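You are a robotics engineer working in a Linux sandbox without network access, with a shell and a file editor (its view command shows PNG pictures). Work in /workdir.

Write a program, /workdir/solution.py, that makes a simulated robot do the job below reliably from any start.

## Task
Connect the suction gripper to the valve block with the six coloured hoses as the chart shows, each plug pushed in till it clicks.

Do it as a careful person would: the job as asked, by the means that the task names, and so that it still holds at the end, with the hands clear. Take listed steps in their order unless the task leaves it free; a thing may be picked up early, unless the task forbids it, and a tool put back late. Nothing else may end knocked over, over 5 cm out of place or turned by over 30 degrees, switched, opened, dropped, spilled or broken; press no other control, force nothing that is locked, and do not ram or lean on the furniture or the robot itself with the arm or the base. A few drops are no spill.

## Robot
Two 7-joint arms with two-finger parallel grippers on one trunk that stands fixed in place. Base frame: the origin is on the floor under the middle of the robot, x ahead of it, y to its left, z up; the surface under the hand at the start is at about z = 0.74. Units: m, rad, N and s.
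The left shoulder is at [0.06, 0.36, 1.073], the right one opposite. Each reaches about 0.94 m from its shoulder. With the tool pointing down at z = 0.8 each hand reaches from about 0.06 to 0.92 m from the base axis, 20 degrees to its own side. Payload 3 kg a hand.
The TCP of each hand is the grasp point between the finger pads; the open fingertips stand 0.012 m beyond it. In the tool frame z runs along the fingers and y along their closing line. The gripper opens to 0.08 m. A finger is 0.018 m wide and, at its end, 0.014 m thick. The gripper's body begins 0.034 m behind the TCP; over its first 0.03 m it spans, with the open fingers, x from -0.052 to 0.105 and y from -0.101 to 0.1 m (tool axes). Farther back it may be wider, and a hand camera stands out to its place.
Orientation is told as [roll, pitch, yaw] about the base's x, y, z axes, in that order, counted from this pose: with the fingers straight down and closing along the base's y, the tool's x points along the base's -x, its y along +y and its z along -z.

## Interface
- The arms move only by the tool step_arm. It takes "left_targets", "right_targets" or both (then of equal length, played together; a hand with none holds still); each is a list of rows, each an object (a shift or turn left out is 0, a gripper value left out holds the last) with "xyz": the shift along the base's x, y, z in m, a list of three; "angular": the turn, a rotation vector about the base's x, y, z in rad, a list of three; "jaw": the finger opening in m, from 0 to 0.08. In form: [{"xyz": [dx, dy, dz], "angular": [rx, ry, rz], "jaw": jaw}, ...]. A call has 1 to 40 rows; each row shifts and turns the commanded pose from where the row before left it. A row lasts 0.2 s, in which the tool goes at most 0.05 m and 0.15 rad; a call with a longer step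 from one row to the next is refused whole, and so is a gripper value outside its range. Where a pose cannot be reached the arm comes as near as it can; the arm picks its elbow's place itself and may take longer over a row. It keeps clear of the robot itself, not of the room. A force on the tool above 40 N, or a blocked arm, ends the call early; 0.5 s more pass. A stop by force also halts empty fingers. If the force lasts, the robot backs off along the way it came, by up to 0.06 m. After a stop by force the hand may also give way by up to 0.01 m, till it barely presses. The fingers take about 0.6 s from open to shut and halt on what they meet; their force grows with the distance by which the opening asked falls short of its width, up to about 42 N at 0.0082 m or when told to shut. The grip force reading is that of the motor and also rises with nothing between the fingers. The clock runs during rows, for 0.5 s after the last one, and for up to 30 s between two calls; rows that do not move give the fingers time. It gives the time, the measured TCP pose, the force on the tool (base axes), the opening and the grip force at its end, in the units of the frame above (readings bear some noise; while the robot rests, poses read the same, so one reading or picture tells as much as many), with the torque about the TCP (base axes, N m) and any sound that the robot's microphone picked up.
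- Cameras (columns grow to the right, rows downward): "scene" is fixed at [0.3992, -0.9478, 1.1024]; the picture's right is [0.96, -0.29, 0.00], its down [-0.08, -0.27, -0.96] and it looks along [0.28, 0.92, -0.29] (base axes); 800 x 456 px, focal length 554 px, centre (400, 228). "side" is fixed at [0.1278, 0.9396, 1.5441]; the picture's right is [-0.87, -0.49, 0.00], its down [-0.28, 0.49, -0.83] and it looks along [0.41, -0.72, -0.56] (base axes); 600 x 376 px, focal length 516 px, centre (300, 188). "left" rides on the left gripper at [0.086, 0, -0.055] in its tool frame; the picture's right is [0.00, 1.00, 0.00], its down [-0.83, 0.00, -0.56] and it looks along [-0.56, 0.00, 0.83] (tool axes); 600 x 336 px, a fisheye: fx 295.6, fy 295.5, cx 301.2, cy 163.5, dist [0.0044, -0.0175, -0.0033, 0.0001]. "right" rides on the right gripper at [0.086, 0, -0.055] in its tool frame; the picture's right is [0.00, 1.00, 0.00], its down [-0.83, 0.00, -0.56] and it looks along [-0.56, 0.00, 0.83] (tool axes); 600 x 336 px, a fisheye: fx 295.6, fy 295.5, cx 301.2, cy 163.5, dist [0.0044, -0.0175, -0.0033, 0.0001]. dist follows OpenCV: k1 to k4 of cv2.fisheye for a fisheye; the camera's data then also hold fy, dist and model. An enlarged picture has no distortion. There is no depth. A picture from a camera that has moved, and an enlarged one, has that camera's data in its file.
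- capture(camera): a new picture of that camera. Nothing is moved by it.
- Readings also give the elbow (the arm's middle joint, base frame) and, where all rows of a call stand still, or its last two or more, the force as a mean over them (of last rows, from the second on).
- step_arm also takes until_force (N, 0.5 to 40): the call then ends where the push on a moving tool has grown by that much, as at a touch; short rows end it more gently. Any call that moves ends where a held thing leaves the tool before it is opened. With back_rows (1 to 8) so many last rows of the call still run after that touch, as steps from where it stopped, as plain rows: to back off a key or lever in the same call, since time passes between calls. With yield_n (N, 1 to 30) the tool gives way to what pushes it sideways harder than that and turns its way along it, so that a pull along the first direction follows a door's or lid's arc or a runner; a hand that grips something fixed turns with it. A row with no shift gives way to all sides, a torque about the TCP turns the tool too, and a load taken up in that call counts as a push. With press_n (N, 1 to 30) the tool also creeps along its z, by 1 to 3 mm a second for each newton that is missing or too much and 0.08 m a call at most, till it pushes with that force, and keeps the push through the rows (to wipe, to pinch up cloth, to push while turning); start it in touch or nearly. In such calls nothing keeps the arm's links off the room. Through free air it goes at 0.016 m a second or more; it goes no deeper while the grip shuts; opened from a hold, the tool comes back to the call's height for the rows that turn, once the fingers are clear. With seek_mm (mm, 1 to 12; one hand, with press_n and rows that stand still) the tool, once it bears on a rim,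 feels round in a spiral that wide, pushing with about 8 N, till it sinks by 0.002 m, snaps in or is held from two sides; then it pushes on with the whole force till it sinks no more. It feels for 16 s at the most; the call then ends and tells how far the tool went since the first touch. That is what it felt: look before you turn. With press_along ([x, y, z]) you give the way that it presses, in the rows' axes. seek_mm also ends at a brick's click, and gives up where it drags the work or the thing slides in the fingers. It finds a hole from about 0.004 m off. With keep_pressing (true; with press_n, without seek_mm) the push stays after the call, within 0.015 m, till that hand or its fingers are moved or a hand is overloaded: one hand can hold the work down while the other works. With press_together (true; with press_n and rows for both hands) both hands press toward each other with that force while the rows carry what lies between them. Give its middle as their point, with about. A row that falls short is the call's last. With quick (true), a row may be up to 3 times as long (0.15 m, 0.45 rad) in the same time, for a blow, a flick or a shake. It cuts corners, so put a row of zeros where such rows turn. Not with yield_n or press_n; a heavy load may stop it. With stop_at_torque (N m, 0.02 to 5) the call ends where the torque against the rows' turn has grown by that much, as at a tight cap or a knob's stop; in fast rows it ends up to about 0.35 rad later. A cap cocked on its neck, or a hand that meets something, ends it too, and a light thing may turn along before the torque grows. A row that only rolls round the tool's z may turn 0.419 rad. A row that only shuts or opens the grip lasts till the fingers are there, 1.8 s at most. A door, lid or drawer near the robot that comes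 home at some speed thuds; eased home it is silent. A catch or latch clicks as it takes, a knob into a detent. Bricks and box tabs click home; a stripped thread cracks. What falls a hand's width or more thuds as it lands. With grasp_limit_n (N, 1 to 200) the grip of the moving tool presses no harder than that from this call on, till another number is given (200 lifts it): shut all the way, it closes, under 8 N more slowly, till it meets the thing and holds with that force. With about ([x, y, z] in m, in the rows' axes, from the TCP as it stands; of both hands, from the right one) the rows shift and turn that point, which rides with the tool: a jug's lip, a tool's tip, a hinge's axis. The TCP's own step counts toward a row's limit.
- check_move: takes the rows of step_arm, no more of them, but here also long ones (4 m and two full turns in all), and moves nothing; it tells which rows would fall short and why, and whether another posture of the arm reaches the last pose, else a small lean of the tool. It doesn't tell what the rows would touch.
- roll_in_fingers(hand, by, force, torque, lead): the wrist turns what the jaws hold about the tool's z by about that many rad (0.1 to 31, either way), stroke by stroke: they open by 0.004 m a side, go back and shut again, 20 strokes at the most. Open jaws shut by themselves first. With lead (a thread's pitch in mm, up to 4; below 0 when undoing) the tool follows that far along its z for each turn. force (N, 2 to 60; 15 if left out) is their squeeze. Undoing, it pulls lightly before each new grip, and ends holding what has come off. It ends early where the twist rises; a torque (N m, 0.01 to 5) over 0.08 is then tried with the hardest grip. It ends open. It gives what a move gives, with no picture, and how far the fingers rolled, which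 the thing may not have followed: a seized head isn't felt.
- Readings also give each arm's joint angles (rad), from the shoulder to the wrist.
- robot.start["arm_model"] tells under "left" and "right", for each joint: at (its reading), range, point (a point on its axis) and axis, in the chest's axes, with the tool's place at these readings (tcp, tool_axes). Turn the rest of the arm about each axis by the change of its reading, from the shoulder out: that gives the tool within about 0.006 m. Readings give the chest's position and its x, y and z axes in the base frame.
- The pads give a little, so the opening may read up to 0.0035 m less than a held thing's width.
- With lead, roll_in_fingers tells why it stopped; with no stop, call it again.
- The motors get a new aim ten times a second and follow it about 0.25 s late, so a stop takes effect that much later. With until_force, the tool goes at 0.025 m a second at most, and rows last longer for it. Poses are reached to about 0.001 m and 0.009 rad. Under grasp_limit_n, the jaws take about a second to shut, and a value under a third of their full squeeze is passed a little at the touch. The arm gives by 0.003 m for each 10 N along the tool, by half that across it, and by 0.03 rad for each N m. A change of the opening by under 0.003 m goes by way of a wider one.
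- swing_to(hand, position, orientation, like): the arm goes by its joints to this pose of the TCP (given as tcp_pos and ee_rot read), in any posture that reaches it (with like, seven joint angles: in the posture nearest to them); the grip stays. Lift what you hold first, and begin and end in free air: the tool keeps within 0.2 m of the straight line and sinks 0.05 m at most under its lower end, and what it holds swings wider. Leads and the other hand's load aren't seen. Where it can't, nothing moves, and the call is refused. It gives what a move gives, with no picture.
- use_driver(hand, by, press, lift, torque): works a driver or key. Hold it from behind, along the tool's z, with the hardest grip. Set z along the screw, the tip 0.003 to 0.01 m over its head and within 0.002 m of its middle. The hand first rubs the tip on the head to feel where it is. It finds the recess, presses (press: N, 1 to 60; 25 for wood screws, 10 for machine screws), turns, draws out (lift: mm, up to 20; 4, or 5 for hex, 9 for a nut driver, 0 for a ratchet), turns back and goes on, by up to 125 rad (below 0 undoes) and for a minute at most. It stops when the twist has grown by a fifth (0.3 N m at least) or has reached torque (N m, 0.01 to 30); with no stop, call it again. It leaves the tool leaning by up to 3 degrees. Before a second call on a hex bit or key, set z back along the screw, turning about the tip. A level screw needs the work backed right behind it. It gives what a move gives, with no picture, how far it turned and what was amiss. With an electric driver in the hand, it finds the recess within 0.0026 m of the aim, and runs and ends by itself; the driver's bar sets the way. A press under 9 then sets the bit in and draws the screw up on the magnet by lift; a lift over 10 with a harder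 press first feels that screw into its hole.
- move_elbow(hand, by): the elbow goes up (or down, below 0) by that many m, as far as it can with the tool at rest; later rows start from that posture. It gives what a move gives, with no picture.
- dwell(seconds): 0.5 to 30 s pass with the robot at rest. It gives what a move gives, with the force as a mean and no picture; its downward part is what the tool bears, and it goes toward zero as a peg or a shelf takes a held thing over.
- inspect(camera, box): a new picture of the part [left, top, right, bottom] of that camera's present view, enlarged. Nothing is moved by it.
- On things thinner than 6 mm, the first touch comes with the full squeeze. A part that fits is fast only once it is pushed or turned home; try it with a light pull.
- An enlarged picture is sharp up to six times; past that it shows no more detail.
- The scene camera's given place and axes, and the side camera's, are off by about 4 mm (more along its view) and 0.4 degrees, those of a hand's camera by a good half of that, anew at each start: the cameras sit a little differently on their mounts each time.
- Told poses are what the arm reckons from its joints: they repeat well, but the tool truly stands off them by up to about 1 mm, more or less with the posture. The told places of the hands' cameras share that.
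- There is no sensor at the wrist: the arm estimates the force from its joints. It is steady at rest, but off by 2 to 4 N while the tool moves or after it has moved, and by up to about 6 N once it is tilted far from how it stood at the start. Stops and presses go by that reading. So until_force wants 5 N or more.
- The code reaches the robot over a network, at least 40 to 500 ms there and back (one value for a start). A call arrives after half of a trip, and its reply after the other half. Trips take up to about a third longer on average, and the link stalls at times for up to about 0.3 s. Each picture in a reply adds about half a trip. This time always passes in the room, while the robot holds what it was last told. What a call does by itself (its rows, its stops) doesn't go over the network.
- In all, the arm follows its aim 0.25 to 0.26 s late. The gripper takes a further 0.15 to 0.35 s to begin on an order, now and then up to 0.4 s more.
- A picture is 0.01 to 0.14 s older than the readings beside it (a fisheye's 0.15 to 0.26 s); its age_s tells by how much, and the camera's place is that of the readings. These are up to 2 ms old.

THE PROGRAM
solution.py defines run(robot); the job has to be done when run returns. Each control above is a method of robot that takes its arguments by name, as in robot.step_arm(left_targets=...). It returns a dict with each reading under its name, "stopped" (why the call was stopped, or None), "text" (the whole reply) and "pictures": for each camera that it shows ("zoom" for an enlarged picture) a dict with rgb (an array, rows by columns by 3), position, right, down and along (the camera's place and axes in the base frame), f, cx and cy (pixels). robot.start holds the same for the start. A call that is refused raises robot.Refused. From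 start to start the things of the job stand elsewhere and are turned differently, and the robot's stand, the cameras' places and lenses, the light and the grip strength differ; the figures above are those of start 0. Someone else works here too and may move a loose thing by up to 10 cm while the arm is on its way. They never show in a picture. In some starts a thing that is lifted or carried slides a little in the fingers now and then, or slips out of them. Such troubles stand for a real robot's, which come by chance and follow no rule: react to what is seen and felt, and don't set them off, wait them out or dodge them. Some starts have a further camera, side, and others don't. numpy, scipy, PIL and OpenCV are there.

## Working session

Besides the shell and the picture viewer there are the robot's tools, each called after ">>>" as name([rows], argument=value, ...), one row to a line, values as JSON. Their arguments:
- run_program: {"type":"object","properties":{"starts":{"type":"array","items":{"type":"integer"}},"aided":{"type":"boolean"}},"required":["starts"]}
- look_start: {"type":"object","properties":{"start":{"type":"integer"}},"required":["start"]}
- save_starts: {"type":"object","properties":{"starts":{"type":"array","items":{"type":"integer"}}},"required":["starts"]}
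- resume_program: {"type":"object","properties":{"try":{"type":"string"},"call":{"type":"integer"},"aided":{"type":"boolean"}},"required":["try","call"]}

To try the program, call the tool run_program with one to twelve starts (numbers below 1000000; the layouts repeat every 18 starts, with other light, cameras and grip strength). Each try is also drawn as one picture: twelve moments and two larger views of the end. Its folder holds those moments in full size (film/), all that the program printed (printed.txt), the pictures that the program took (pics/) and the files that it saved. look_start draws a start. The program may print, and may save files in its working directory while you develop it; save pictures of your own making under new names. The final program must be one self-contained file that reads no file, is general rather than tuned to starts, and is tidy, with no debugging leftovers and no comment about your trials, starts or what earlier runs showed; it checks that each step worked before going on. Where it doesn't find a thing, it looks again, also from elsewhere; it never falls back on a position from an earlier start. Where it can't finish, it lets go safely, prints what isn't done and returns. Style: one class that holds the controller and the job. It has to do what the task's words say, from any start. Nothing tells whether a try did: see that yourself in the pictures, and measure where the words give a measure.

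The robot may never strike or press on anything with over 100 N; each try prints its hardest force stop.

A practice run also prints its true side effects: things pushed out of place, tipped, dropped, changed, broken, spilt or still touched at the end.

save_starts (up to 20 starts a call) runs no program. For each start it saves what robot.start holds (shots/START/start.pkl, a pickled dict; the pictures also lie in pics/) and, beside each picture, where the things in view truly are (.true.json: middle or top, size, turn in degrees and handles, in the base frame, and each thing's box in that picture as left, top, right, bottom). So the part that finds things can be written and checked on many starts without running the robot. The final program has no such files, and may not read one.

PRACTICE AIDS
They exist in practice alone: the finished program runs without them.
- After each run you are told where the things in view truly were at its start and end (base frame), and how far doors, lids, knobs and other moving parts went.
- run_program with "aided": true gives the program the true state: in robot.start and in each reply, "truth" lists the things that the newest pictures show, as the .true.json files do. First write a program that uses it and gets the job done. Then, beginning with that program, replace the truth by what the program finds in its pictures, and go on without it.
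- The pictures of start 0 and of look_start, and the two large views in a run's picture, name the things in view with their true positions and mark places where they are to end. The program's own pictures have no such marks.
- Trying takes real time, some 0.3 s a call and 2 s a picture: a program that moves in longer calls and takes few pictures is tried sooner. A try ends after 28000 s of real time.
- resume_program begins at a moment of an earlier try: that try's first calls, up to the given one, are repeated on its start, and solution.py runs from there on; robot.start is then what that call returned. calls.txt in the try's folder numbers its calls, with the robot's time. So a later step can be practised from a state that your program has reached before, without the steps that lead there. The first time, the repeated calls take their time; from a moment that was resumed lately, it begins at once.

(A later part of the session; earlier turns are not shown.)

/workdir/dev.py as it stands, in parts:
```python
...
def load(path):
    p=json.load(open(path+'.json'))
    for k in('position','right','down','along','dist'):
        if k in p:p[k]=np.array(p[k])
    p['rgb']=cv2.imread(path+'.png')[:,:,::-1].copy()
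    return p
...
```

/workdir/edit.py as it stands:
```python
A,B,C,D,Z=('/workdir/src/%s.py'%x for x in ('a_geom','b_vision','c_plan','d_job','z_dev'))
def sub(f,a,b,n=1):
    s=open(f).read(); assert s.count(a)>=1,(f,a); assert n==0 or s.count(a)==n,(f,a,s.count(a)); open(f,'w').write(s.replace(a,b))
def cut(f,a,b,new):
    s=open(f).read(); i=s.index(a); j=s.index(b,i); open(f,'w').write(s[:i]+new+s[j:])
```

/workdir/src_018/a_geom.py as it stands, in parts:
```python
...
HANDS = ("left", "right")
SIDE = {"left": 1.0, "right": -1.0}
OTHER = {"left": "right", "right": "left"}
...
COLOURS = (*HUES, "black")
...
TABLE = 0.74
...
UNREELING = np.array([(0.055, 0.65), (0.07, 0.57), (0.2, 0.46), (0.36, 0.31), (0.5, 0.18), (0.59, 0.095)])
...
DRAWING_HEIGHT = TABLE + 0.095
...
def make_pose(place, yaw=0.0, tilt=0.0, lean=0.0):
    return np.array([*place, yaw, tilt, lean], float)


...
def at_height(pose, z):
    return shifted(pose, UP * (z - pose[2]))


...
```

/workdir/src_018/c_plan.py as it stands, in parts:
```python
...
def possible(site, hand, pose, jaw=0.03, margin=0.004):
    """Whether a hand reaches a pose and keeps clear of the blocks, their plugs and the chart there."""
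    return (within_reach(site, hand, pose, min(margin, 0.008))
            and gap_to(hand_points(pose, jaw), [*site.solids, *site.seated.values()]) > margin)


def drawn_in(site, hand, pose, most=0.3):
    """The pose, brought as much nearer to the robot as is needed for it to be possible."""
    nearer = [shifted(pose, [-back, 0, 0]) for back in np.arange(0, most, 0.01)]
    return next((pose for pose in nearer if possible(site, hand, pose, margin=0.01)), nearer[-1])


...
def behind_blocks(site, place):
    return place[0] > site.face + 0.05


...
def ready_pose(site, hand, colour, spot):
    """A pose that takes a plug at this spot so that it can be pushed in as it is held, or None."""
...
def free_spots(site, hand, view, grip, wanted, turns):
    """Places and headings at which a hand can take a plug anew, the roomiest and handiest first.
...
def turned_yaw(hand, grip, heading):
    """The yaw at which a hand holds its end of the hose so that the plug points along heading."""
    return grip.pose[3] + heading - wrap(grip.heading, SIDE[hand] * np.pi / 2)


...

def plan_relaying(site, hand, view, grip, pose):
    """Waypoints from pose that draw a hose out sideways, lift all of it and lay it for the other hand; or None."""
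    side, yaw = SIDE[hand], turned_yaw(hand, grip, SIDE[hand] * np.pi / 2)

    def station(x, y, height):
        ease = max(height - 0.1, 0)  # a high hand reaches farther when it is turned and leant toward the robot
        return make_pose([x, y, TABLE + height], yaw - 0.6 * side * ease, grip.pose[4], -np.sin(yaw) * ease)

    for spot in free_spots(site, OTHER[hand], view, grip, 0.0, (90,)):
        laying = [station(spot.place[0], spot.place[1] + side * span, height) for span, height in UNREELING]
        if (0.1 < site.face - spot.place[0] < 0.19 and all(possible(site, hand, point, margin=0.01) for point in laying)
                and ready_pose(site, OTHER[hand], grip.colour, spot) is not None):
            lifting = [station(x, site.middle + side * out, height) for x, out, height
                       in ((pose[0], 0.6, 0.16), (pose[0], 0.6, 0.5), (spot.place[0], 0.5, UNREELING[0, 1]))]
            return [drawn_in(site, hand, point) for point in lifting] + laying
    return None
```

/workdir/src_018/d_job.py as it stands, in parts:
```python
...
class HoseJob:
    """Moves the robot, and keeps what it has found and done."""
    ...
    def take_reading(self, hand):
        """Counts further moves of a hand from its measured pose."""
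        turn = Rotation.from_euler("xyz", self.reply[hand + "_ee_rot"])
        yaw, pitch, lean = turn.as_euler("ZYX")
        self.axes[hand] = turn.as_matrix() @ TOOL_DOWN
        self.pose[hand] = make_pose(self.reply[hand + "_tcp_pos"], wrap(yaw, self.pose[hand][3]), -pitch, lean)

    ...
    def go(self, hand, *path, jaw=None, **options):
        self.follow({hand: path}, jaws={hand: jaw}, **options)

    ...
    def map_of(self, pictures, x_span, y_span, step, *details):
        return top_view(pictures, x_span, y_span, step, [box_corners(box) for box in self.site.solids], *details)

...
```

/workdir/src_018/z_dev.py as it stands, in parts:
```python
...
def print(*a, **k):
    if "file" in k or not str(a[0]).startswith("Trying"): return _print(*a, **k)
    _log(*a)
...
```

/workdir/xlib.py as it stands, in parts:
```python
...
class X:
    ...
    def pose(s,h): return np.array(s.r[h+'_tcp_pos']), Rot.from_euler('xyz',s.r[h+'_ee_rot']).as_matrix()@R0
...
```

View /workdir/v/a.png

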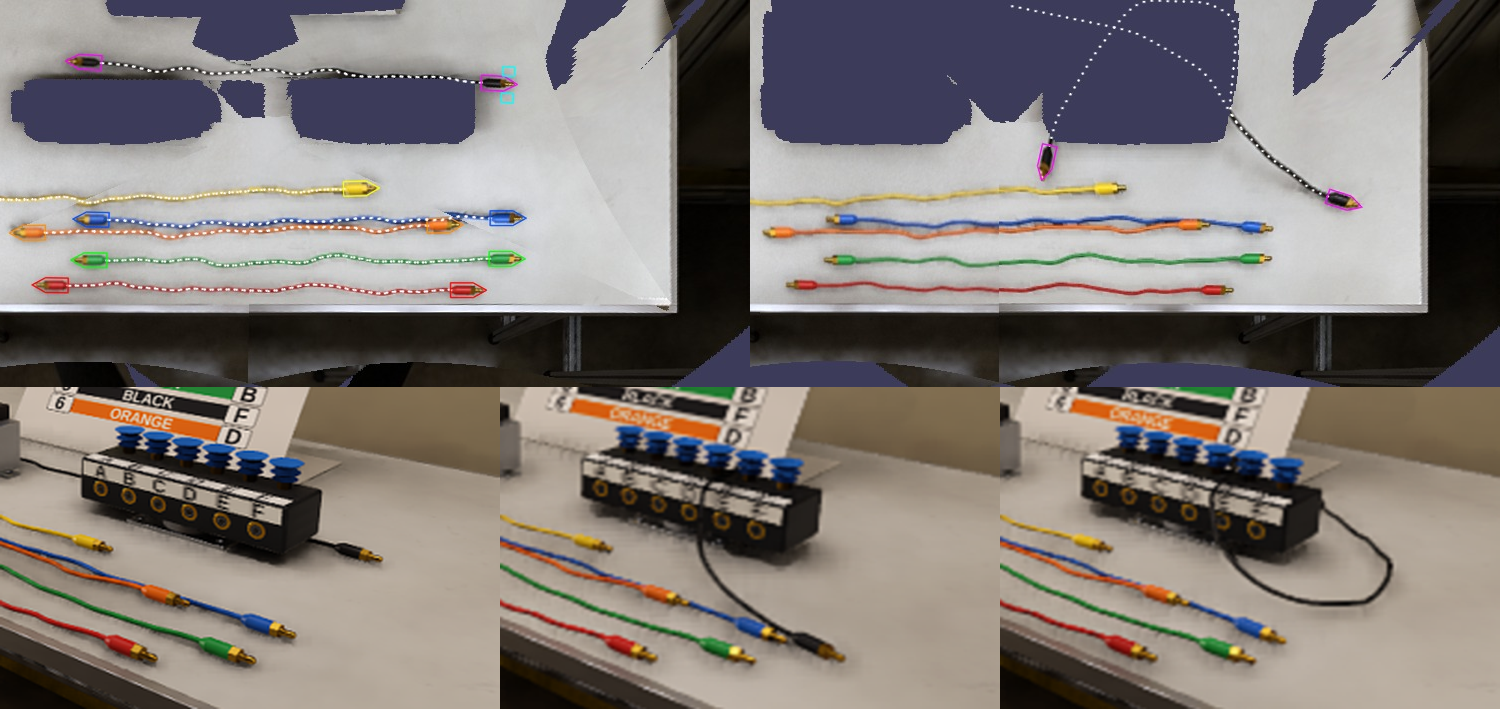

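```bash
cd /workdir && python - <<'E'
from PIL import Image
R='runs/018_start207/pics/'
a=Image.open(R+'000_scene.png').convert('RGB'); b=Image.open(R+'025_right.png').convert('RGB'); c=Image.open(R+'028_right.png').convert('RGB'); d=Image.open(R+'007_right.png').convert('RGB')
print(a.size,b.size)
W=Image.new('RGB',(1400,800),'black')
W.paste(a.crop((420,200,680,340)).resize((800,430),Image.LANCZOS).point(lambda v:255*(v/255)**.6),(0,0))
W.paste(b.point(lambda v:255*(v/255)**.7),(800,0)); W.paste(c.point(lambda v:255*(v/255)**.7),(800,400)); W.paste(d.point(lambda v:255*(v/255)**.6),(0,440))
W.save('v/a.png')
E
```

```text
(800, 456) (600, 336)
```

View /workdir/v/a.png

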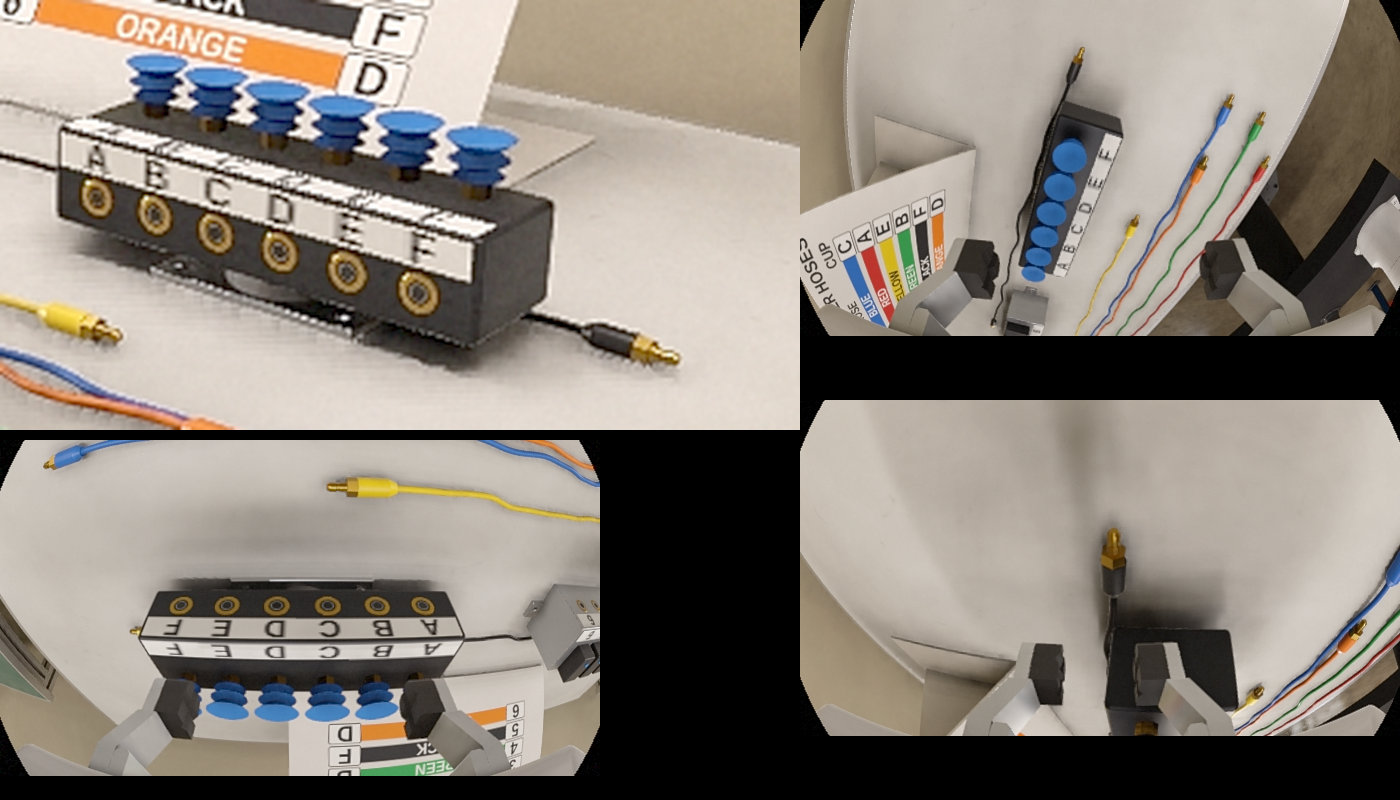

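```bash
cd /workdir && cat xlib.py | head -40; head -34 runs/018_start207/calls.txt | tail -9 | cut -c1-150; ls runs/018_start207/*.pkl | head -5; W=200 ./hl 012 9 20 80 -a | cut -c1-200 | grep -E "RELAY|thud|slip|#2[89]|#3[0-3]"; W=200 ./hl 016 513 20 90 -a | cut -c1-200 | grep -E "RELAY|thud|slip|#2[89]|#3[0-3]"
```

```text
import numpy as np, time
from scipy.spatial.transform import Rotation as Rot
R0=np.diag([-1.,1,-1])
def ori(yaw=0,tilt=0,roll=0):
    return Rot.from_euler('ZXY',[yaw,roll,-tilt]).as_matrix()@R0
class X:
    def __init__(s,robot):
        s.robot=robot; s.r=robot.start; s.cmd={h:s.pose(h) for h in('left','right')}; s.f=open('log.txt','w')
    def pose(s,h): return np.array(s.r[h+'_tcp_pos']), Rot.from_euler('xyz',s.r[h+'_ee_rot']).as_matrix()@R0
    def log(s,tag,h):
        r=s.r
        extra=[l for l in r['text'].split('\n') if not l.startswith(('left','right','chest','clock'))]
        print(tag,r['clock'],h[0],r[h+'_tcp_pos'],r[h+'_ee_rot'],'F',r[h+'_force'],'T',r[h+'_ft_torque'],'w',r[h+'_width'],r[h+'_grip_force'],r['stopped'],extra,file=s.f,flush=True)
    def step(s,tag,**kw):
        t=time.time(); s.r=s.robot.step_arm(**kw)
        for h in('left','right'):
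            if h+'_targets' in kw:
                p,R=s.cmd[h]
                for row in kw[h+'_targets']:
                    p=p+row.get('xyz',[0,0,0]); R=Rot.from_rotvec(row.get('angular',[0,0,0])).as_matrix()@R
                s.cmd[h]=(p,R)
                if s.r['stopped'] or 'press_n' in kw or np.linalg.norm(p-s.pose(h)[0])>0.012: s.cmd[h]=s.pose(h)
                s.log('%s(%.1f)'%(tag,time.time()-t),h)
    def move(s,tag,speed=0.04,kw={},**tg):
        n=1; d={}
        for h,t in tg.items():
            p,R=t[:2]
            p0,Ra=s.cmd[h]
            dp=np.array(p)-p0; w=Rot.from_matrix(R@Ra.T).as_rotvec()
            n=max(n,int(np.ceil(max(np.linalg.norm(dp)/speed,np.linalg.norm(w)/0.12)))); d[h]=dp,w,({'jaw':t[2]} if len(t)>2 else {})
        s.step(tag,**{h+'_targets':[{'xyz':list(dp/n),'angular':list(w/n),**j}]*n for h,(dp,w,j) in d.items()},**kw)
    def cap(s,c): return s.robot.capture(camera=c)
    def zoom(s,c,b): return s.robot.inspect(camera=c,box=b)
26 45.0 s step_arm
27 48.3 s step_arm
28 49.7 s step_arm
29 54.9 s step_arm
30 62.1 s step_arm
31 63.3 s step_arm
32 69.1 s step_arm
33 69.4 s capture
34 69.9 s capture
runs/018_start207/v0020.pkl
runs/018_start207/v0031.pkl
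runs/018_start207/v0040.pkl
runs/018_start207/v0069.pkl
runs/018_start207/v0077.pkl
48 #28 r n=1 [.8471, -.4321, .7579] [-.121, -.197, 1.485] err [.6 -.3 .5] F [1.1, -.6, .0] w .0125 J [-.2 1.2 0. 1. .2 .8 -1.8]
48 RELAY [([.79, -.65, .9]), ([.74, -.65, 1.24]), ([.61, -.55, 1.39]), ([.61, -.11, 1.39]), ([.61, -.12, 1.31]), ([.61, -.25, 1.2]), ([.61, -.41, 1.05]), ([.61, -.55, .92]), ([.61, -.64, .84])]
53 #29 l n=22 [.5002, .3996, 1.0352] [.0, -.002, .002] err [0. .1 .2] F [.9, .5, -1.0] w .08 J [0. -.3 -.1 2.5 -0. .9 -.1]
60 #30 r n=31 [.7364, -.6507, 1.2398] [-.396, -.204, 1.814] err [-.1 -.2 -.2] F [1.6, -.5, -.8] w .0125 J [-.6 .6 .1 .9 .3 1.5 -2.3]
67 #31 r n=34 [.6139, -.1212, 1.31] [-.469, -.199, 1.857] err [-.3 -.7] F [1.3, .1, -2.2] w .0123 J [-.3 -.2 .6 1.8 .3 1. -1.6]
75 #32 r n=33 [.614, -.6419, .835] [.0, -.203, 1.571] err [-.2 -1.4] F [1.2, -1.0, -1.8] w .0123 J [-.7 .6 .2 1.9 .1 .8 -2.2]
76 #33 l n=4 [.5004, .3996, 1.0352] [.0, -.002, .002] err [.2 .1 .2] F [.4, .0, -1.8] w .08 J [0. -.3 -.1 2.5 -0. .9 -.1]
39 #28 r n=1 [.8475, -.4307, .7545] [.002, -.201, 1.454] err [.8 0. .2] F [-.6, 1.0, .5] w .0123 J [-.1 1.3 -0. .7 .2 1.1 -1.7]
39 RELAY [([.79, -.65, .9]), ([.74, -.65, 1.24]), ([.61, -.55, 1.39]), ([.61, -.14, 1.39]), ([.61, -.16, 1.31]), ([.61, -.29, 1.2]), ([.61, -.45, 1.05]), ([.61, -.59, .92]), ([.61, -.68, .84])]
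44 #29 l n=22 [.4996, .4014, 1.0358] [.004, .0, -.002] err [-.7 .2 .8] F [.3, -.8, -.9] w .08 J [0. -.3 -.1 2.5 -0. .9 -.1]
51 #30 r n=31 [.7369, -.6508, 1.2325] [-.4, -.194, 1.803] err [.2 -2. -7.5] F [-1.9, 1.1, 2.2] w .0 J [-.6 .5 .1 1. .4 1.4 -2.3]
['heard: thud', 'stopped in row 31 (right hand): the held thing left the tool; the commanded pose is now the measured one']
52 #31 r n=1 [.737, -.6506, 1.2316] [-.391, -.188, 1.801] err [.1 .2 -.9] F [-.3, 1.1, 1.0] w .02 J [-.6 .5 .1 1. .4 1.4 -2.3]
52 !! lay_out the black hose slipped from the right hand
52 Trying again: the black hose slipped from the right hand.
58 #32 l n=22 [.5006, .2012, 1.0352] [.004, .0, -.002] err [.3 0. .2] F [-.4, 1.0, -2.3] w .08 J [.2 -.2 .1 2.4 0. .9 .3]
58 #32 r n=22 [.5012, -.298, 1.0337] [.005, .003, -.003] err [.9 .8 -1.3] F [-.8, .9, 1.1] w .08 J [-.2 -.3 .3 2.5 .1 1. .1]
```

```bash
cd /workdir && cat > exp_head.py <<'E'

# ===== experiment harness
import pickle as _pk
np.set_printoptions(precision=3, suppress=True, linewidth=200)
def resumed(robot, pkl):
    d = _pk.load(open(pkl, "rb"))
    job = HoseJob.__new__(HoseJob)
    job.robot, job.reply, job.heard, job.pose, job.axes = robot, robot.start, "", d["pose"], {}
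    for h in HANDS: job.take_reading(h)
    job.site, job.held, job.failures = d["site"], d["held"], dict.fromkeys(COLOURS, 0)
    job.camera_error = {h: np.zeros(3) for h in HANDS}
    return job
def snap(job, tag, cam="scene"):
    job.robot.capture(camera=cam)
    r = job.reply; print(tag, r["clock"], *[(r[h+"_tcp_pos"], r[h+"_width"], r[h+"_force"]) for h in HANDS if job.held[h]], job.heard)
E
cat > mkexp.sh <<'E'
#!/bin/bash
cd /workdir; cat src/a_geom.py src/b_vision.py src/c_plan.py src/d_job.py exp_head.py $1 > solution.py; python -m py_compile solution.py
E
chmod +x mkexp.sh
cat > /tmp/x1.py <<'E'
def run(robot):
    job = resumed(robot, "/workdir/runs/018_start207/v0040.pkl")
    job.held["right"] = Record(colour="black", width=0.012)
    s = job.site
    def st(x, y, h, turn):
        ease = max(h - 0.1, 0)
        return drawn_in(s, "right", make_pose([x, y, TABLE + h], np.pi / 2 + turn + 0.6 * ease, 0.2, -ease))
    try:
        for p in [st(.847, -.433, .06, -.14), st(.82, -.66, .1, 0), st(.68, -.68, .1, -.4), st(.54, -.68, .1, -.7), st(.54, -.68, .25, -.6), st(.54, -.68, .4, -.5), st(.54, -.68, .5, -.4), st(.61, -.55, .65, 0)]:
            job.go("right", p, pace=0.025); snap(job, "")
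    except Setback as e: print(e); snap(job, "")
E
./mkexp.sh /tmp/x1.py
```

```text
(no output)
```

>>> resume_program(try="018_start207", call=29)

```text
start 207: the program ran to its end; ended at 77 s after 16 calls; force stops 0; side effects: black hose b is still touched; picture: runs/019_start207/film.png
truly, at the start (base frame, m): blue hose middle [0.646, -0.125, 0.743]; blue hose plug middle [0.646, 0.187, 0.747], turned -180.0 degrees; blue hose plug middle [0.646, -0.436, 0.747], turned -180.0 degrees; red hose middle [0.544, -0.065, 0.743]; red hose plug middle [0.547, 0.246, 0.747], turned 179.0 degrees; red hose plug middle [0.54, -0.377, 0.747], turned 179.0 degrees; yellow hose middle [0.683, 0.095, 0.743]; yellow hose plug middle [0.673, 0.406, 0.747], turned -178.0 degrees; yellow hose plug middle [0.692, -0.216, 0.747], turned -178.0 degrees; green hose middle [0.586, -0.123, 0.743]; green hose plug middle [0.585, 0.189, 0.747], turned -180.0 degrees; green hose plug middle [0.587, -0.434, 0.747], turned -180.0 degrees; black hose middle [0.864, -0.112, 0.743]; black hose plug middle [0.881, 0.199, 0.747], turned 177.0 degrees; black hose plug middle [0.847, -0.423, 0.747], turned 177.0 degrees; orange hose middle [0.632, -0.03, 0.743]
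truly, at the end (base frame, m): blue hose middle [0.646, -0.125, 0.743]; blue hose plug middle [0.646, 0.187, 0.747], turned -180.0 degrees; blue hose plug middle [0.646, -0.436, 0.747], turned -180.0 degrees; red hose middle [0.544, -0.065, 0.743]; red hose plug middle [0.547, 0.246, 0.747], turned 179.0 degrees; red hose plug middle [0.54, -0.377, 0.747], turned 179.0 degrees; yellow hose middle [0.683, 0.095, 0.743]; yellow hose plug middle [0.673, 0.406, 0.747], turned -178.0 degrees; yellow hose plug middle [0.692, -0.216, 0.747], turned -178.0 degrees; green hose middle [0.586, -0.123, 0.743]; green hose plug middle [0.585, 0.189, 0.747], turned -180.0 degrees; green hose plug middle [0.587, -0.434, 0.747], turned -180.0 degrees; black hose middle [0.59, -0.483, 1.103]; black hose plug middle [0.559, -0.498, 0.793], turned -139.0 degrees; black hose plug middle [0.612, -0.54, 1.383], turned -166.0 degrees; orange hose middle [0.632, -0.03, 0.743]
 56.4 ([0.8368, -0.4335, 0.8003], 0.0124, [0.7, -2.3, -0.9]) 
 59.9 ([0.7698, -0.6598, 0.8397], 0.0124, [-0.9, 0.7, 0.6]) 
 62.2 ([0.6795, -0.6798, 0.8399], 0.0124, [0.0, 0.5, 1.5]) 
 65.0 ([0.5398, -0.6806, 0.8399], 0.0124, [-0.7, -1.3, 1.1]) 
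 67.9 ([0.5401, -0.6803, 0.9899], 0.0124, [-0.5, 0.5, 0.3]) 
 70.9 ([0.5399, -0.6804, 1.1393], 0.0124, [0.7, 0.2, 0.4]) 
 73.2 ([0.5407, -0.68, 1.2399], 0.0124, [-2.9, 0.6, 1.6]) 
 76.5 ([0.6101, -0.55, 1.39], 0.0124, [-0.5, 0.8, 0.4])
```

```bash
cd /workdir && cat > scn.py <<'E'
import sys,glob
from PIL import Image
F=[f for f in sorted(glob.glob('/workdir/runs/'+sys.argv[1]+'/pics/*_scene.png')) if '000_' not in f]
box=tuple(map(int,sys.argv[2].split(','))) if len(sys.argv)>2 else (330,130,790,440)
w,h=box[2]-box[0],box[3]-box[1]; c=4 if len(F)>6 else 3; k=380/w if c==4 else 480/w; w2,h2=int(w*k),int(h*k)
W=Image.new('RGB',(c*w2,h2*((len(F)+c-1)//c)))
for n,f in enumerate(F): W.paste(Image.open(f).convert('RGB').crop(box).resize((w2,h2),Image.LANCZOS).point(lambda v:255*(v/255)**.7),(n%c*w2,n//c*h2))
W.save('/workdir/v/a.png')
E
python scn.py 019_start207
```

```text
(no output)
```

View /workdir/v/a.png

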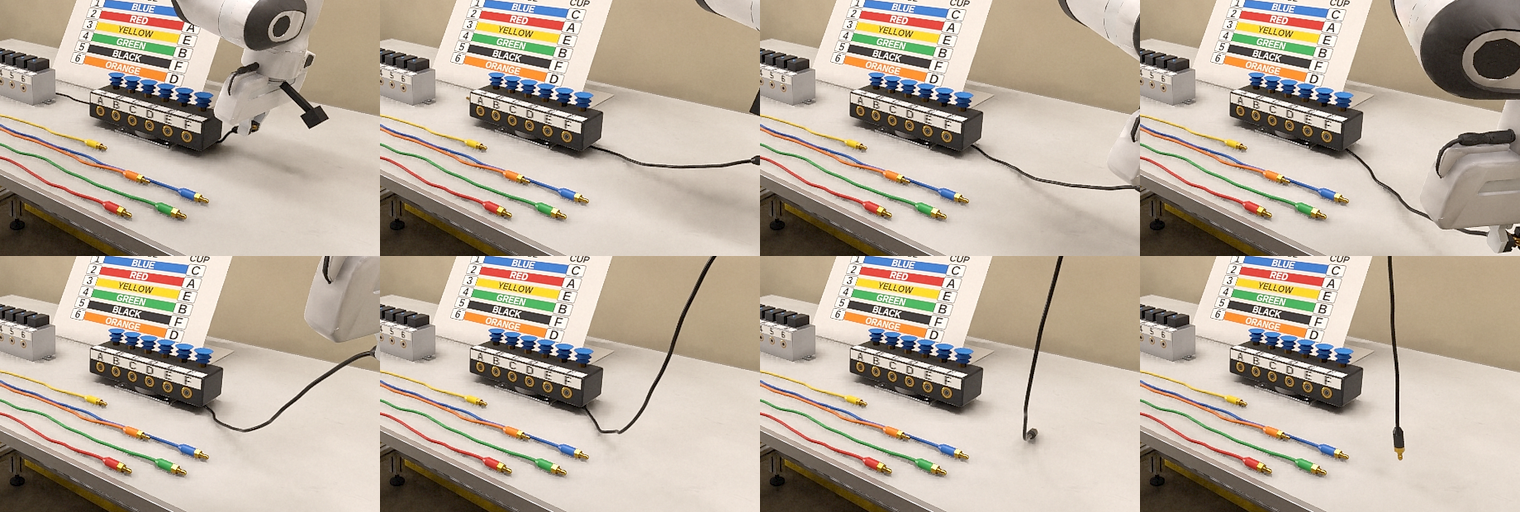

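```bash
cd /workdir && cat > /tmp/x2.py <<'E'
def run(robot):
    job = resumed(robot, "/workdir/runs/018_start207/v0040.pkl")
    job.held["right"] = Record(colour="black", width=0.012)
    s = job.site
    job.go("left", make_pose([.6,.2,1.03],-.8), make_pose([.82,-.02,1.0],-1.65,0.0))
    def st(x, y, h, turn=0):
        ease = max(h - 0.1, 0)
        return drawn_in(s, "right", make_pose([x, y, TABLE + h], np.pi / 2 + turn + 0.6 * ease, 0.2, -ease))
    a, b = st(.847, -.65, .16), st(.847, -.65, .5)
    try:
        job.go("right", at_height(job.pose["right"], DRAWING_HEIGHT), a, pace=0.025); snap(job, "", "left")
        for p in np.linspace(a, b, 8)[1:]:
            job.go("right", p, pace=0.025); snap(job, "", "left")
    except Setback as e: print(e); snap(job, "", "left")
E
./mkexp.sh /tmp/x2.py
```

```text
(no output)
```

>>> resume_program(try="018_start207", call=29)

```text
start 207: the program crashed; ended at 60 s after 1 calls; force stops 0; side effects: black hose b is still touched; picture: runs/020_start207/film.png
truly, at the start (base frame, m): blue hose middle [0.646, -0.125, 0.743]; blue hose plug middle [0.646, 0.187, 0.747], turned -180.0 degrees; blue hose plug middle [0.646, -0.436, 0.747], turned -180.0 degrees; red hose middle [0.544, -0.065, 0.743]; red hose plug middle [0.547, 0.246, 0.747], turned 179.0 degrees; red hose plug middle [0.54, -0.377, 0.747], turned 179.0 degrees; yellow hose middle [0.683, 0.095, 0.743]; yellow hose plug middle [0.673, 0.406, 0.747], turned -178.0 degrees; yellow hose plug middle [0.692, -0.216, 0.747], turned -178.0 degrees; green hose middle [0.586, -0.123, 0.743]; green hose plug middle [0.585, 0.189, 0.747], turned -180.0 degrees; green hose plug middle [0.587, -0.434, 0.747], turned -180.0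 degrees; black hose middle [0.864, -0.112, 0.743]; black hose plug middle [0.881, 0.199, 0.747], turned 177.0 degrees; black hose plug middle [0.847, -0.423, 0.747], turned 177.0 degrees; orange hose middle [0.632, -0.03, 0.743]
truly, at the end (base frame, m): blue hose middle [0.646, -0.125, 0.743]; blue hose plug middle [0.646, 0.187, 0.747], turned -180.0 degrees; blue hose plug middle [0.646, -0.436, 0.747], turned -180.0 degrees; red hose middle [0.544, -0.065, 0.743]; red hose plug middle [0.547, 0.246, 0.747], turned 179.0 degrees; red hose plug middle [0.54, -0.377, 0.747], turned 179.0 degrees; yellow hose middle [0.683, 0.095, 0.743]; yellow hose plug middle [0.673, 0.406, 0.747], turned -178.0 degrees; yellow hose plug middle [0.692, -0.216, 0.747], turned -178.0 degrees; green hose middle [0.586, -0.123, 0.743]; green hose plug middle [0.585, 0.189, 0.747], turned -180.0 degrees; green hose plug middle [0.587, -0.434, 0.747], turned -180.0 degrees; black hose middle [0.865, -0.112, 0.743]; black hose plug middle [0.881, 0.199, 0.747], turned 177.0 degrees; black hose plug middle [0.848, -0.423, 0.747], turned 175.0 degrees; orange hose middle [0.632, -0.03, 0.743]
Traceback (most recent call last):
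  File "solution.py", line 1491, in run
    job.go("left", make_pose([.6,.2,1.03],-.8), make_pose([.82,-.02,1.0],-1.65,0.0))
    ~~~~~~^^^^^^^^^^^^^^^^^^^^^^^^^^^^^^^^^^^^^^^^^^^^^^^^^^^^^^^^^^^^^^^^^^^^^^^^^^
  File "solution.py", line 1023, in go
    self.follow({hand: path}, jaws={hand: jaw}, **options)
    ~~~~~~~~~~~^^^^^^^^^^^^^^^^^^^^^^^^^^^^^^^^^^^^^^^^^^^
  File "solution.py", line 1020, in follow
    raise Setback(f"a move ended early ({self.reply['stopped'] or 'it fell short'})")
<run_path>.Setback: a move ended early (it fell short)
```

```bash
cd /workdir && cat > scn.py <<'E'
import sys,glob
from PIL import Image
cam=sys.argv[2] if len(sys.argv)>2 else 'scene'
F=[f for f in sorted(glob.glob('/workdir/runs/'+sys.argv[1]+'/pics/*_%s.png'%cam)) if '000_' not in f]
box=tuple(map(int,sys.argv[3].split(','))) if len(sys.argv)>3 else (330,130,790,440)
w,h=box[2]-box[0],box[3]-box[1]; c=4 if len(F)>6 else 3; k=380/w if c==4 else 480/w; w2,h2=int(w*k),int(h*k)
W=Image.new('RGB',(c*w2,h2*((len(F)+c-1)//c)))
for n,f in enumerate(F): W.paste(Image.open(f).convert('RGB').crop(box).resize((w2,h2),Image.LANCZOS).point(lambda v:255*(v/255)**.7),(n%c*w2,n//c*h2))
W.save('/workdir/v/a.png')
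E
python scn.py 020_start207 left 180,60,420,336
```

```text
Traceback (most recent call last):
AttributeError: '_idat' object has no attribute 'fileno'

During handling of the above exception, another exception occurred:

Traceback (most recent call last):
  File "/workdir/scn.py", line 9, in <module>
    W.save('/workdir/v/a.png')
    ~~~~~~^^^^^^^^^^^^^^^^^^^^
ValueError: cannot write empty image
```

View /workdir/v/a.png

```bash
cd /workdir && sed -i 's/make_pose(\[.82,-.02,1.0\],-1.65,0.0))/drawn_in(s,"left",make_pose([.82,.02,1.0],-1.9,-0.1,0.25)))/' /tmp/x2.py && ./mkexp.sh /tmp/x2.py
```

```text
(no output)
```

>>> resume_program(try="018_start207", call=29)

```text
start 207: the program ran to its end; ended at 78 s after 17 calls; force stops 0; side effects: black hose b is still touched; picture: runs/021_start207/film.png
truly, at the start (base frame, m): blue hose middle [0.646, -0.125, 0.743]; blue hose plug middle [0.646, 0.187, 0.747], turned -180.0 degrees; blue hose plug middle [0.646, -0.436, 0.747], turned -180.0 degrees; red hose middle [0.544, -0.065, 0.743]; red hose plug middle [0.547, 0.246, 0.747], turned 179.0 degrees; red hose plug middle [0.54, -0.377, 0.747], turned 179.0 degrees; yellow hose middle [0.683, 0.095, 0.743]; yellow hose plug middle [0.673, 0.406, 0.747], turned -178.0 degrees; yellow hose plug middle [0.692, -0.216, 0.747], turned -178.0 degrees; green hose middle [0.586, -0.123, 0.743]; green hose plug middle [0.585, 0.189, 0.747], turned -180.0 degrees; green hose plug middle [0.587, -0.434, 0.747], turned -180.0 degrees; black hose middle [0.864, -0.112, 0.743]; black hose plug middle [0.881, 0.199, 0.747], turned 177.0 degrees; black hose plug middle [0.847, -0.423, 0.747], turned 177.0 degrees; orange hose middle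 [0.632, -0.03, 0.743]
truly, at the end (base frame, m): blue hose middle [0.646, -0.125, 0.743]; blue hose plug middle [0.646, 0.187, 0.747], turned -180.0 degrees; blue hose plug middle [0.646, -0.436, 0.747], turned -180.0 degrees; red hose middle [0.544, -0.065, 0.743]; red hose plug middle [0.547, 0.246, 0.747], turned 179.0 degrees; red hose plug middle [0.54, -0.377, 0.747], turned 179.0 degrees; yellow hose middle [0.683, 0.095, 0.743]; yellow hose plug middle [0.673, 0.406, 0.747], turned -178.0 degrees; yellow hose plug middle [0.692, -0.216, 0.747], turned -178.0 degrees; green hose middle [0.586, -0.123, 0.743]; green hose plug middle [0.585, 0.189, 0.747], turned -180.0 degrees; green hose plug middle [0.587, -0.434, 0.747], turned -180.0 degrees; black hose middle [0.746, -0.509, 0.99]; black hose plug middle [0.848, -0.391, 0.749], turned -177.0 degrees; black hose plug middle [0.737, -0.64, 1.233], turned -168.0 degrees; orange hose middle [0.632, -0.03, 0.743]
 64.0 ([0.7862, -0.6505, 0.8999], 0.0121, [-1.1, 1.4, 1.3]) 
 66.1 ([0.7793, -0.6502, 0.9485], 0.0121, [0.0, 1.1, 0.2]) 
 67.9 ([0.7721, -0.6505, 0.997], 0.0121, [-0.3, 0.2, 0.2]) 
 69.8 ([0.7648, -0.6506, 1.0461], 0.0121, [1.3, -0.6, 0.1]) 
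 71.8 ([0.7575, -0.65, 1.0943], 0.0121, [-1.5, -0.9, 0.7]) 
 73.7 ([0.7506, -0.6502, 1.1429], 0.0121, [-2.4, 0.7, 2.9]) 
 75.6 ([0.7433, -0.6507, 1.1917], 0.0121, [-0.3, 1.5, 0.4]) 
 77.4 ([0.736, -0.6508, 1.2401], 0.0121, [0.6, 0.5, 1.2])
```

```bash
cd /workdir && python scn.py 021_start207 left 200,40,440,336
```

```text
(no output)
```

View /workdir/v/a.png

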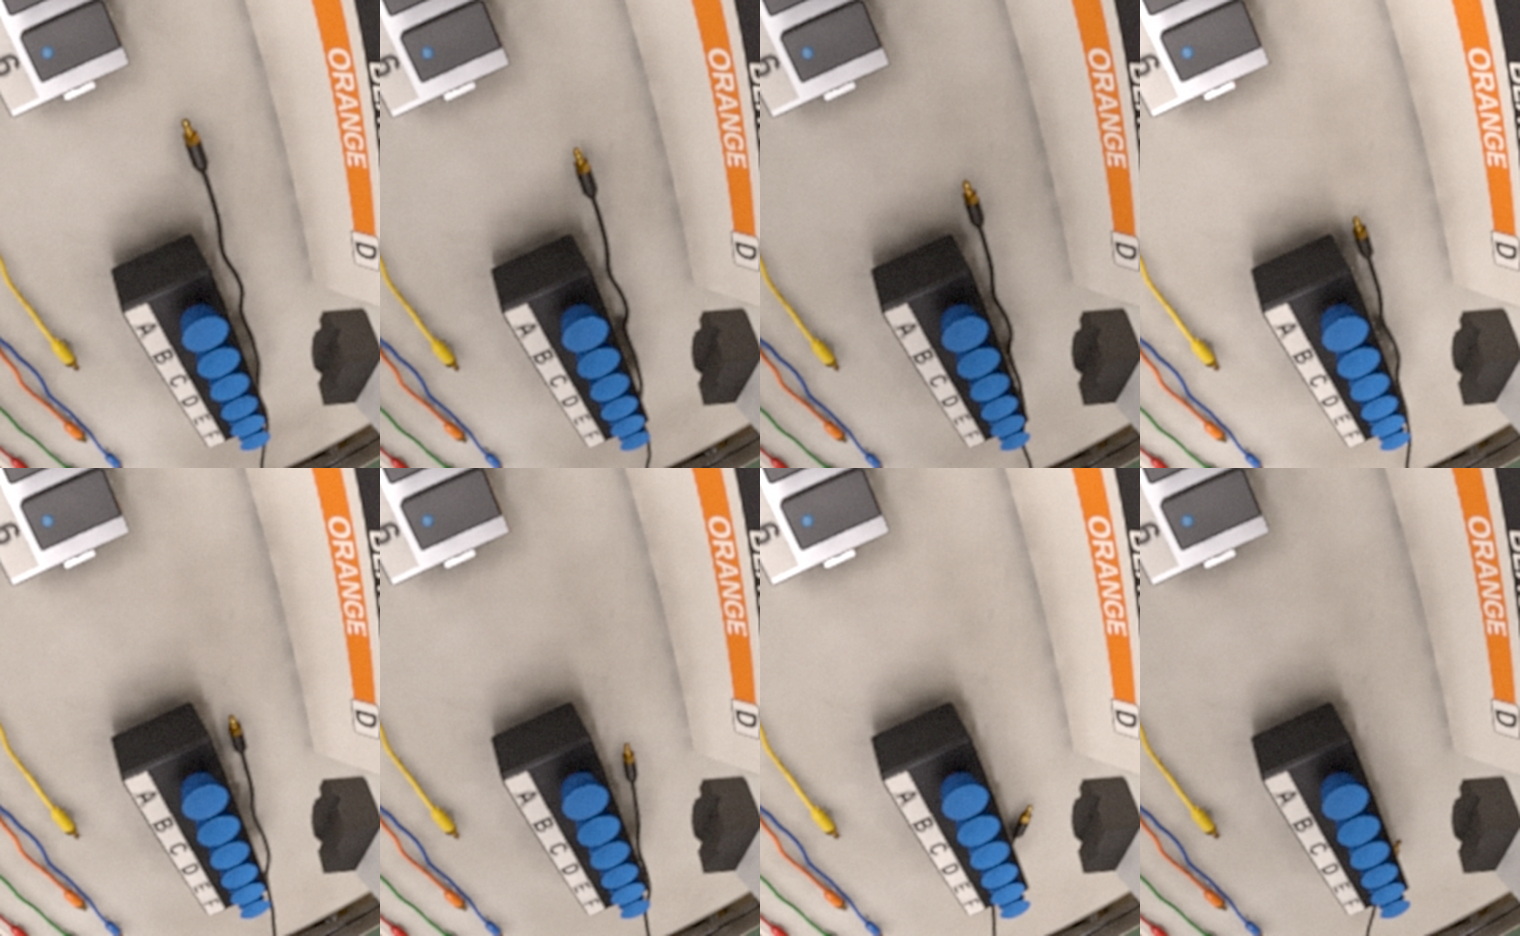

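```bash
cd /workdir && cat > /tmp/e2.py <<'E'
exec(open('/workdir/edit.py').read())
s=open(C).read(); i=s.index('def plan_relaying')
open(C,'w').write(s[:i]+'''def plan_relaying(site, hand, view, grip, pose):
    """Waypoints from pose that draw a hose out sideways, lift all of it and lay it for the other hand; or None.

    A hose that lies behind the blocks is kept back from them till it hangs: its plug would wedge under one."""
    side, yaw = SIDE[hand], turned_yaw(hand, grip, SIDE[hand] * np.pi / 2)

    def station(x, y, height, more=0.0):
        ease = max(height - 0.1, 0) + more  # a hand reaches farther when it is turned and leant toward the robot
        return make_pose([x, y, TABLE + height], yaw - side * min(0.6 * ease, 0.33), grip.pose[4], -np.sin(yaw) * ease)

    def stretched(x, out, height):
        poses = [station(x, site.middle + side * out, height, more) for more in np.arange(0, 0.85, 0.1)]
        poses = [drawn_in(site, hand, pose) for pose in poses]
        return max(poses, key=lambda pose: pose[0])

    if behind_blocks(site, pose):
        lifting = [stretched(max(pose[0], site.face + 0.115), 0.52, height) for height in (0.14, 0.28, 0.44, 0.6)]
    else:
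        lifting = [stretched(pose[0], 0.6, height) for height in (0.16, 0.5)]
    for spot in free_spots(site, OTHER[hand], view, grip, 0.0, (90,)):
        laying = [station(spot.place[0], spot.place[1] + side * span, height) for span, height in UNREELING]
        if (0.1 < site.face - spot.place[0] < 0.19 and all(possible(site, hand, point, margin=0.01) for point in laying)
                and ready_pose(site, OTHER[hand], grip.colour, spot) is not None):
            return [*lifting, stretched(spot.place[0], 0.5, UNREELING[0, 1]), *laying]
    return None
''')
E
python /tmp/e2.py; cat > /tmp/x3.py <<'E'
def setup(robot):
    job = resumed(robot, "/workdir/runs/018_start207/v0040.pkl")
    job.held["right"] = Record(colour="black", width=0.012, pose=make_pose([.847,-.433,.754],1.429,.2), heading=1.429-np.pi, slack=-.014)
    a = _pk.load(open("/workdir/runs/018_start207/v0031.pkl", "rb"))["args"]
    job.table_view = job.map_of(*a)
    return job
def run(robot):
    job = setup(robot); s = job.site
    path = plan_relaying(s, "right", job.table_view, job.held["right"], job.pose["right"])
    print(np.array(path[:6]))
    job.go("left", make_pose([.6,.2,1.03],-.8), drawn_in(s,"left",make_pose([.82,.02,1.0],-1.9,-0.1,0.25)))
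    try:
        job.go("right", at_height(job.pose["right"], DRAWING_HEIGHT), pace=0.025); snap(job, "", "left")
        for p in [path[0], path[1], path[2], (path[2]+path[3])/2, path[3], (path[3]+path[4])/2, path[4]]:
            job.go("right", p, pace=0.025); snap(job, "", "left"); print(np.round(job.reply["right_joint angles"],1))
    except Setback as e: print(e); snap(job, "", "left")
E
./mkexp.sh /tmp/x3.py
```

```text
(no output)
```

>>> resume_program(try="018_start207", call=29)

```text
start 207: the program ran to its end; ended at 82 s after 17 calls; force stops 0; side effects: black hose b is still touched; picture: runs/022_start207/film.png
truly, at the start (base frame, m): blue hose middle [0.646, -0.125, 0.743]; blue hose plug middle [0.646, 0.187, 0.747], turned -180.0 degrees; blue hose plug middle [0.646, -0.436, 0.747], turned -180.0 degrees; red hose middle [0.544, -0.065, 0.743]; red hose plug middle [0.547, 0.246, 0.747], turned 179.0 degrees; red hose plug middle [0.54, -0.377, 0.747], turned 179.0 degrees; yellow hose middle [0.683, 0.095, 0.743]; yellow hose plug middle [0.673, 0.406, 0.747], turned -178.0 degrees; yellow hose plug middle [0.692, -0.216, 0.747], turned -178.0 degrees; green hose middle [0.586, -0.123, 0.743]; green hose plug middle [0.585, 0.189, 0.747], turned -180.0 degrees; green hose plug middle [0.587, -0.434, 0.747], turned -180.0 degrees; black hose middle [0.864, -0.112, 0.743]; black hose plug middle [0.881, 0.199, 0.747], turned 177.0 degrees; black hose plug middle [0.847, -0.423, 0.747], turned 177.0 degrees; orange hose middle [0.632, -0.03, 0.743]
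truly, at the end (base frame, m): blue hose middle [0.646, -0.125, 0.743]; blue hose plug middle [0.646, 0.187, 0.747], turned -180.0 degrees; blue hose plug middle [0.646, -0.436, 0.747], turned -180.0 degrees; red hose middle [0.544, -0.065, 0.743]; red hose plug middle [0.547, 0.246, 0.747], turned 179.0 degrees; red hose plug middle [0.54, -0.377, 0.747], turned 179.0 degrees; yellow hose middle [0.683, 0.095, 0.743]; yellow hose plug middle [0.673, 0.406, 0.747], turned -178.0 degrees; yellow hose plug middle [0.692, -0.216, 0.747], turned -178.0 degrees; green hose middle [0.586, -0.123, 0.743]; green hose plug middle [0.585, 0.189, 0.747], turned -180.0 degrees; green hose plug middle [0.587, -0.434, 0.747], turned -180.0 degrees; black hose middle [0.662, -0.444, 1.123]; black hose plug middle [0.698, -0.406, 0.816], turned -133.0 degrees; black hose plug middle [0.656, -0.541, 1.383], turned -165.0 degrees; orange hose middle [0.632, -0.03, 0.743]
[[ 0.889 -0.572  0.88   1.901  0.2   -0.64 ]
 [ 0.889 -0.572  1.02   1.901  0.2   -0.68 ]
 [ 0.889 -0.572  1.18   1.901  0.2   -0.84 ]
 [ 0.889 -0.572  1.34   1.901  0.2   -1.3  ]
 [ 0.654 -0.552  1.39   1.901  0.2   -0.55 ]
 [ 0.654 -0.087  1.39   1.901  0.2   -0.55 ]]
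 62.5 ([0.8463, -0.4332, 0.8343], 0.0121, [-1.8, 0.1, 1.2]) 
 65.6 ([0.8902, -0.5721, 0.8797], 0.0121, [-0.7, 1.5, 0.0]) 
[-0.5  1.1  0.3  0.9  0.4  0.7 -2.5]
 68.3 ([0.8902, -0.5715, 1.0197], 0.0121, [-1.2, 1.1, -0.9]) 
[-0.5  0.9  0.3  1.   0.4  0.9 -2.4]
 71.2 ([0.8901, -0.5717, 1.1797], 0.0121, [-1.8, 0.9, 0.1]) 
[-0.5  0.8  0.3  0.9  0.5  0.9 -2.3]
 73.5 ([0.89, -0.5717, 1.2605], 0.0121, [-3.2, 1.9, 2.8]) 
[-0.6  0.7  0.4  0.9  0.6  0.8 -2.4]
 75.9 ([0.8898, -0.5719, 1.3397], 0.0121, [-2.5, 2.6, 1.0]) 
[-0.6  0.7  0.5  0.9  0.7  0.7 -2.5]
 78.6 ([0.7722, -0.5617, 1.3645], 0.0121, [-1.8, 0.1, 0.0]) 
[-0.8  0.3  0.5  1.2  0.6  1.  -2.3]
 81.2 ([0.6549, -0.5525, 1.389], 0.0121, [-0.4, -0.8, 1.0]) 
[-0.8  0.2  0.4  1.2  0.4  1.5 -2.2]
```

```bash
cd /workdir && python scn.py 022_start207 left 200,110,440,336
```

```text
(no output)
```

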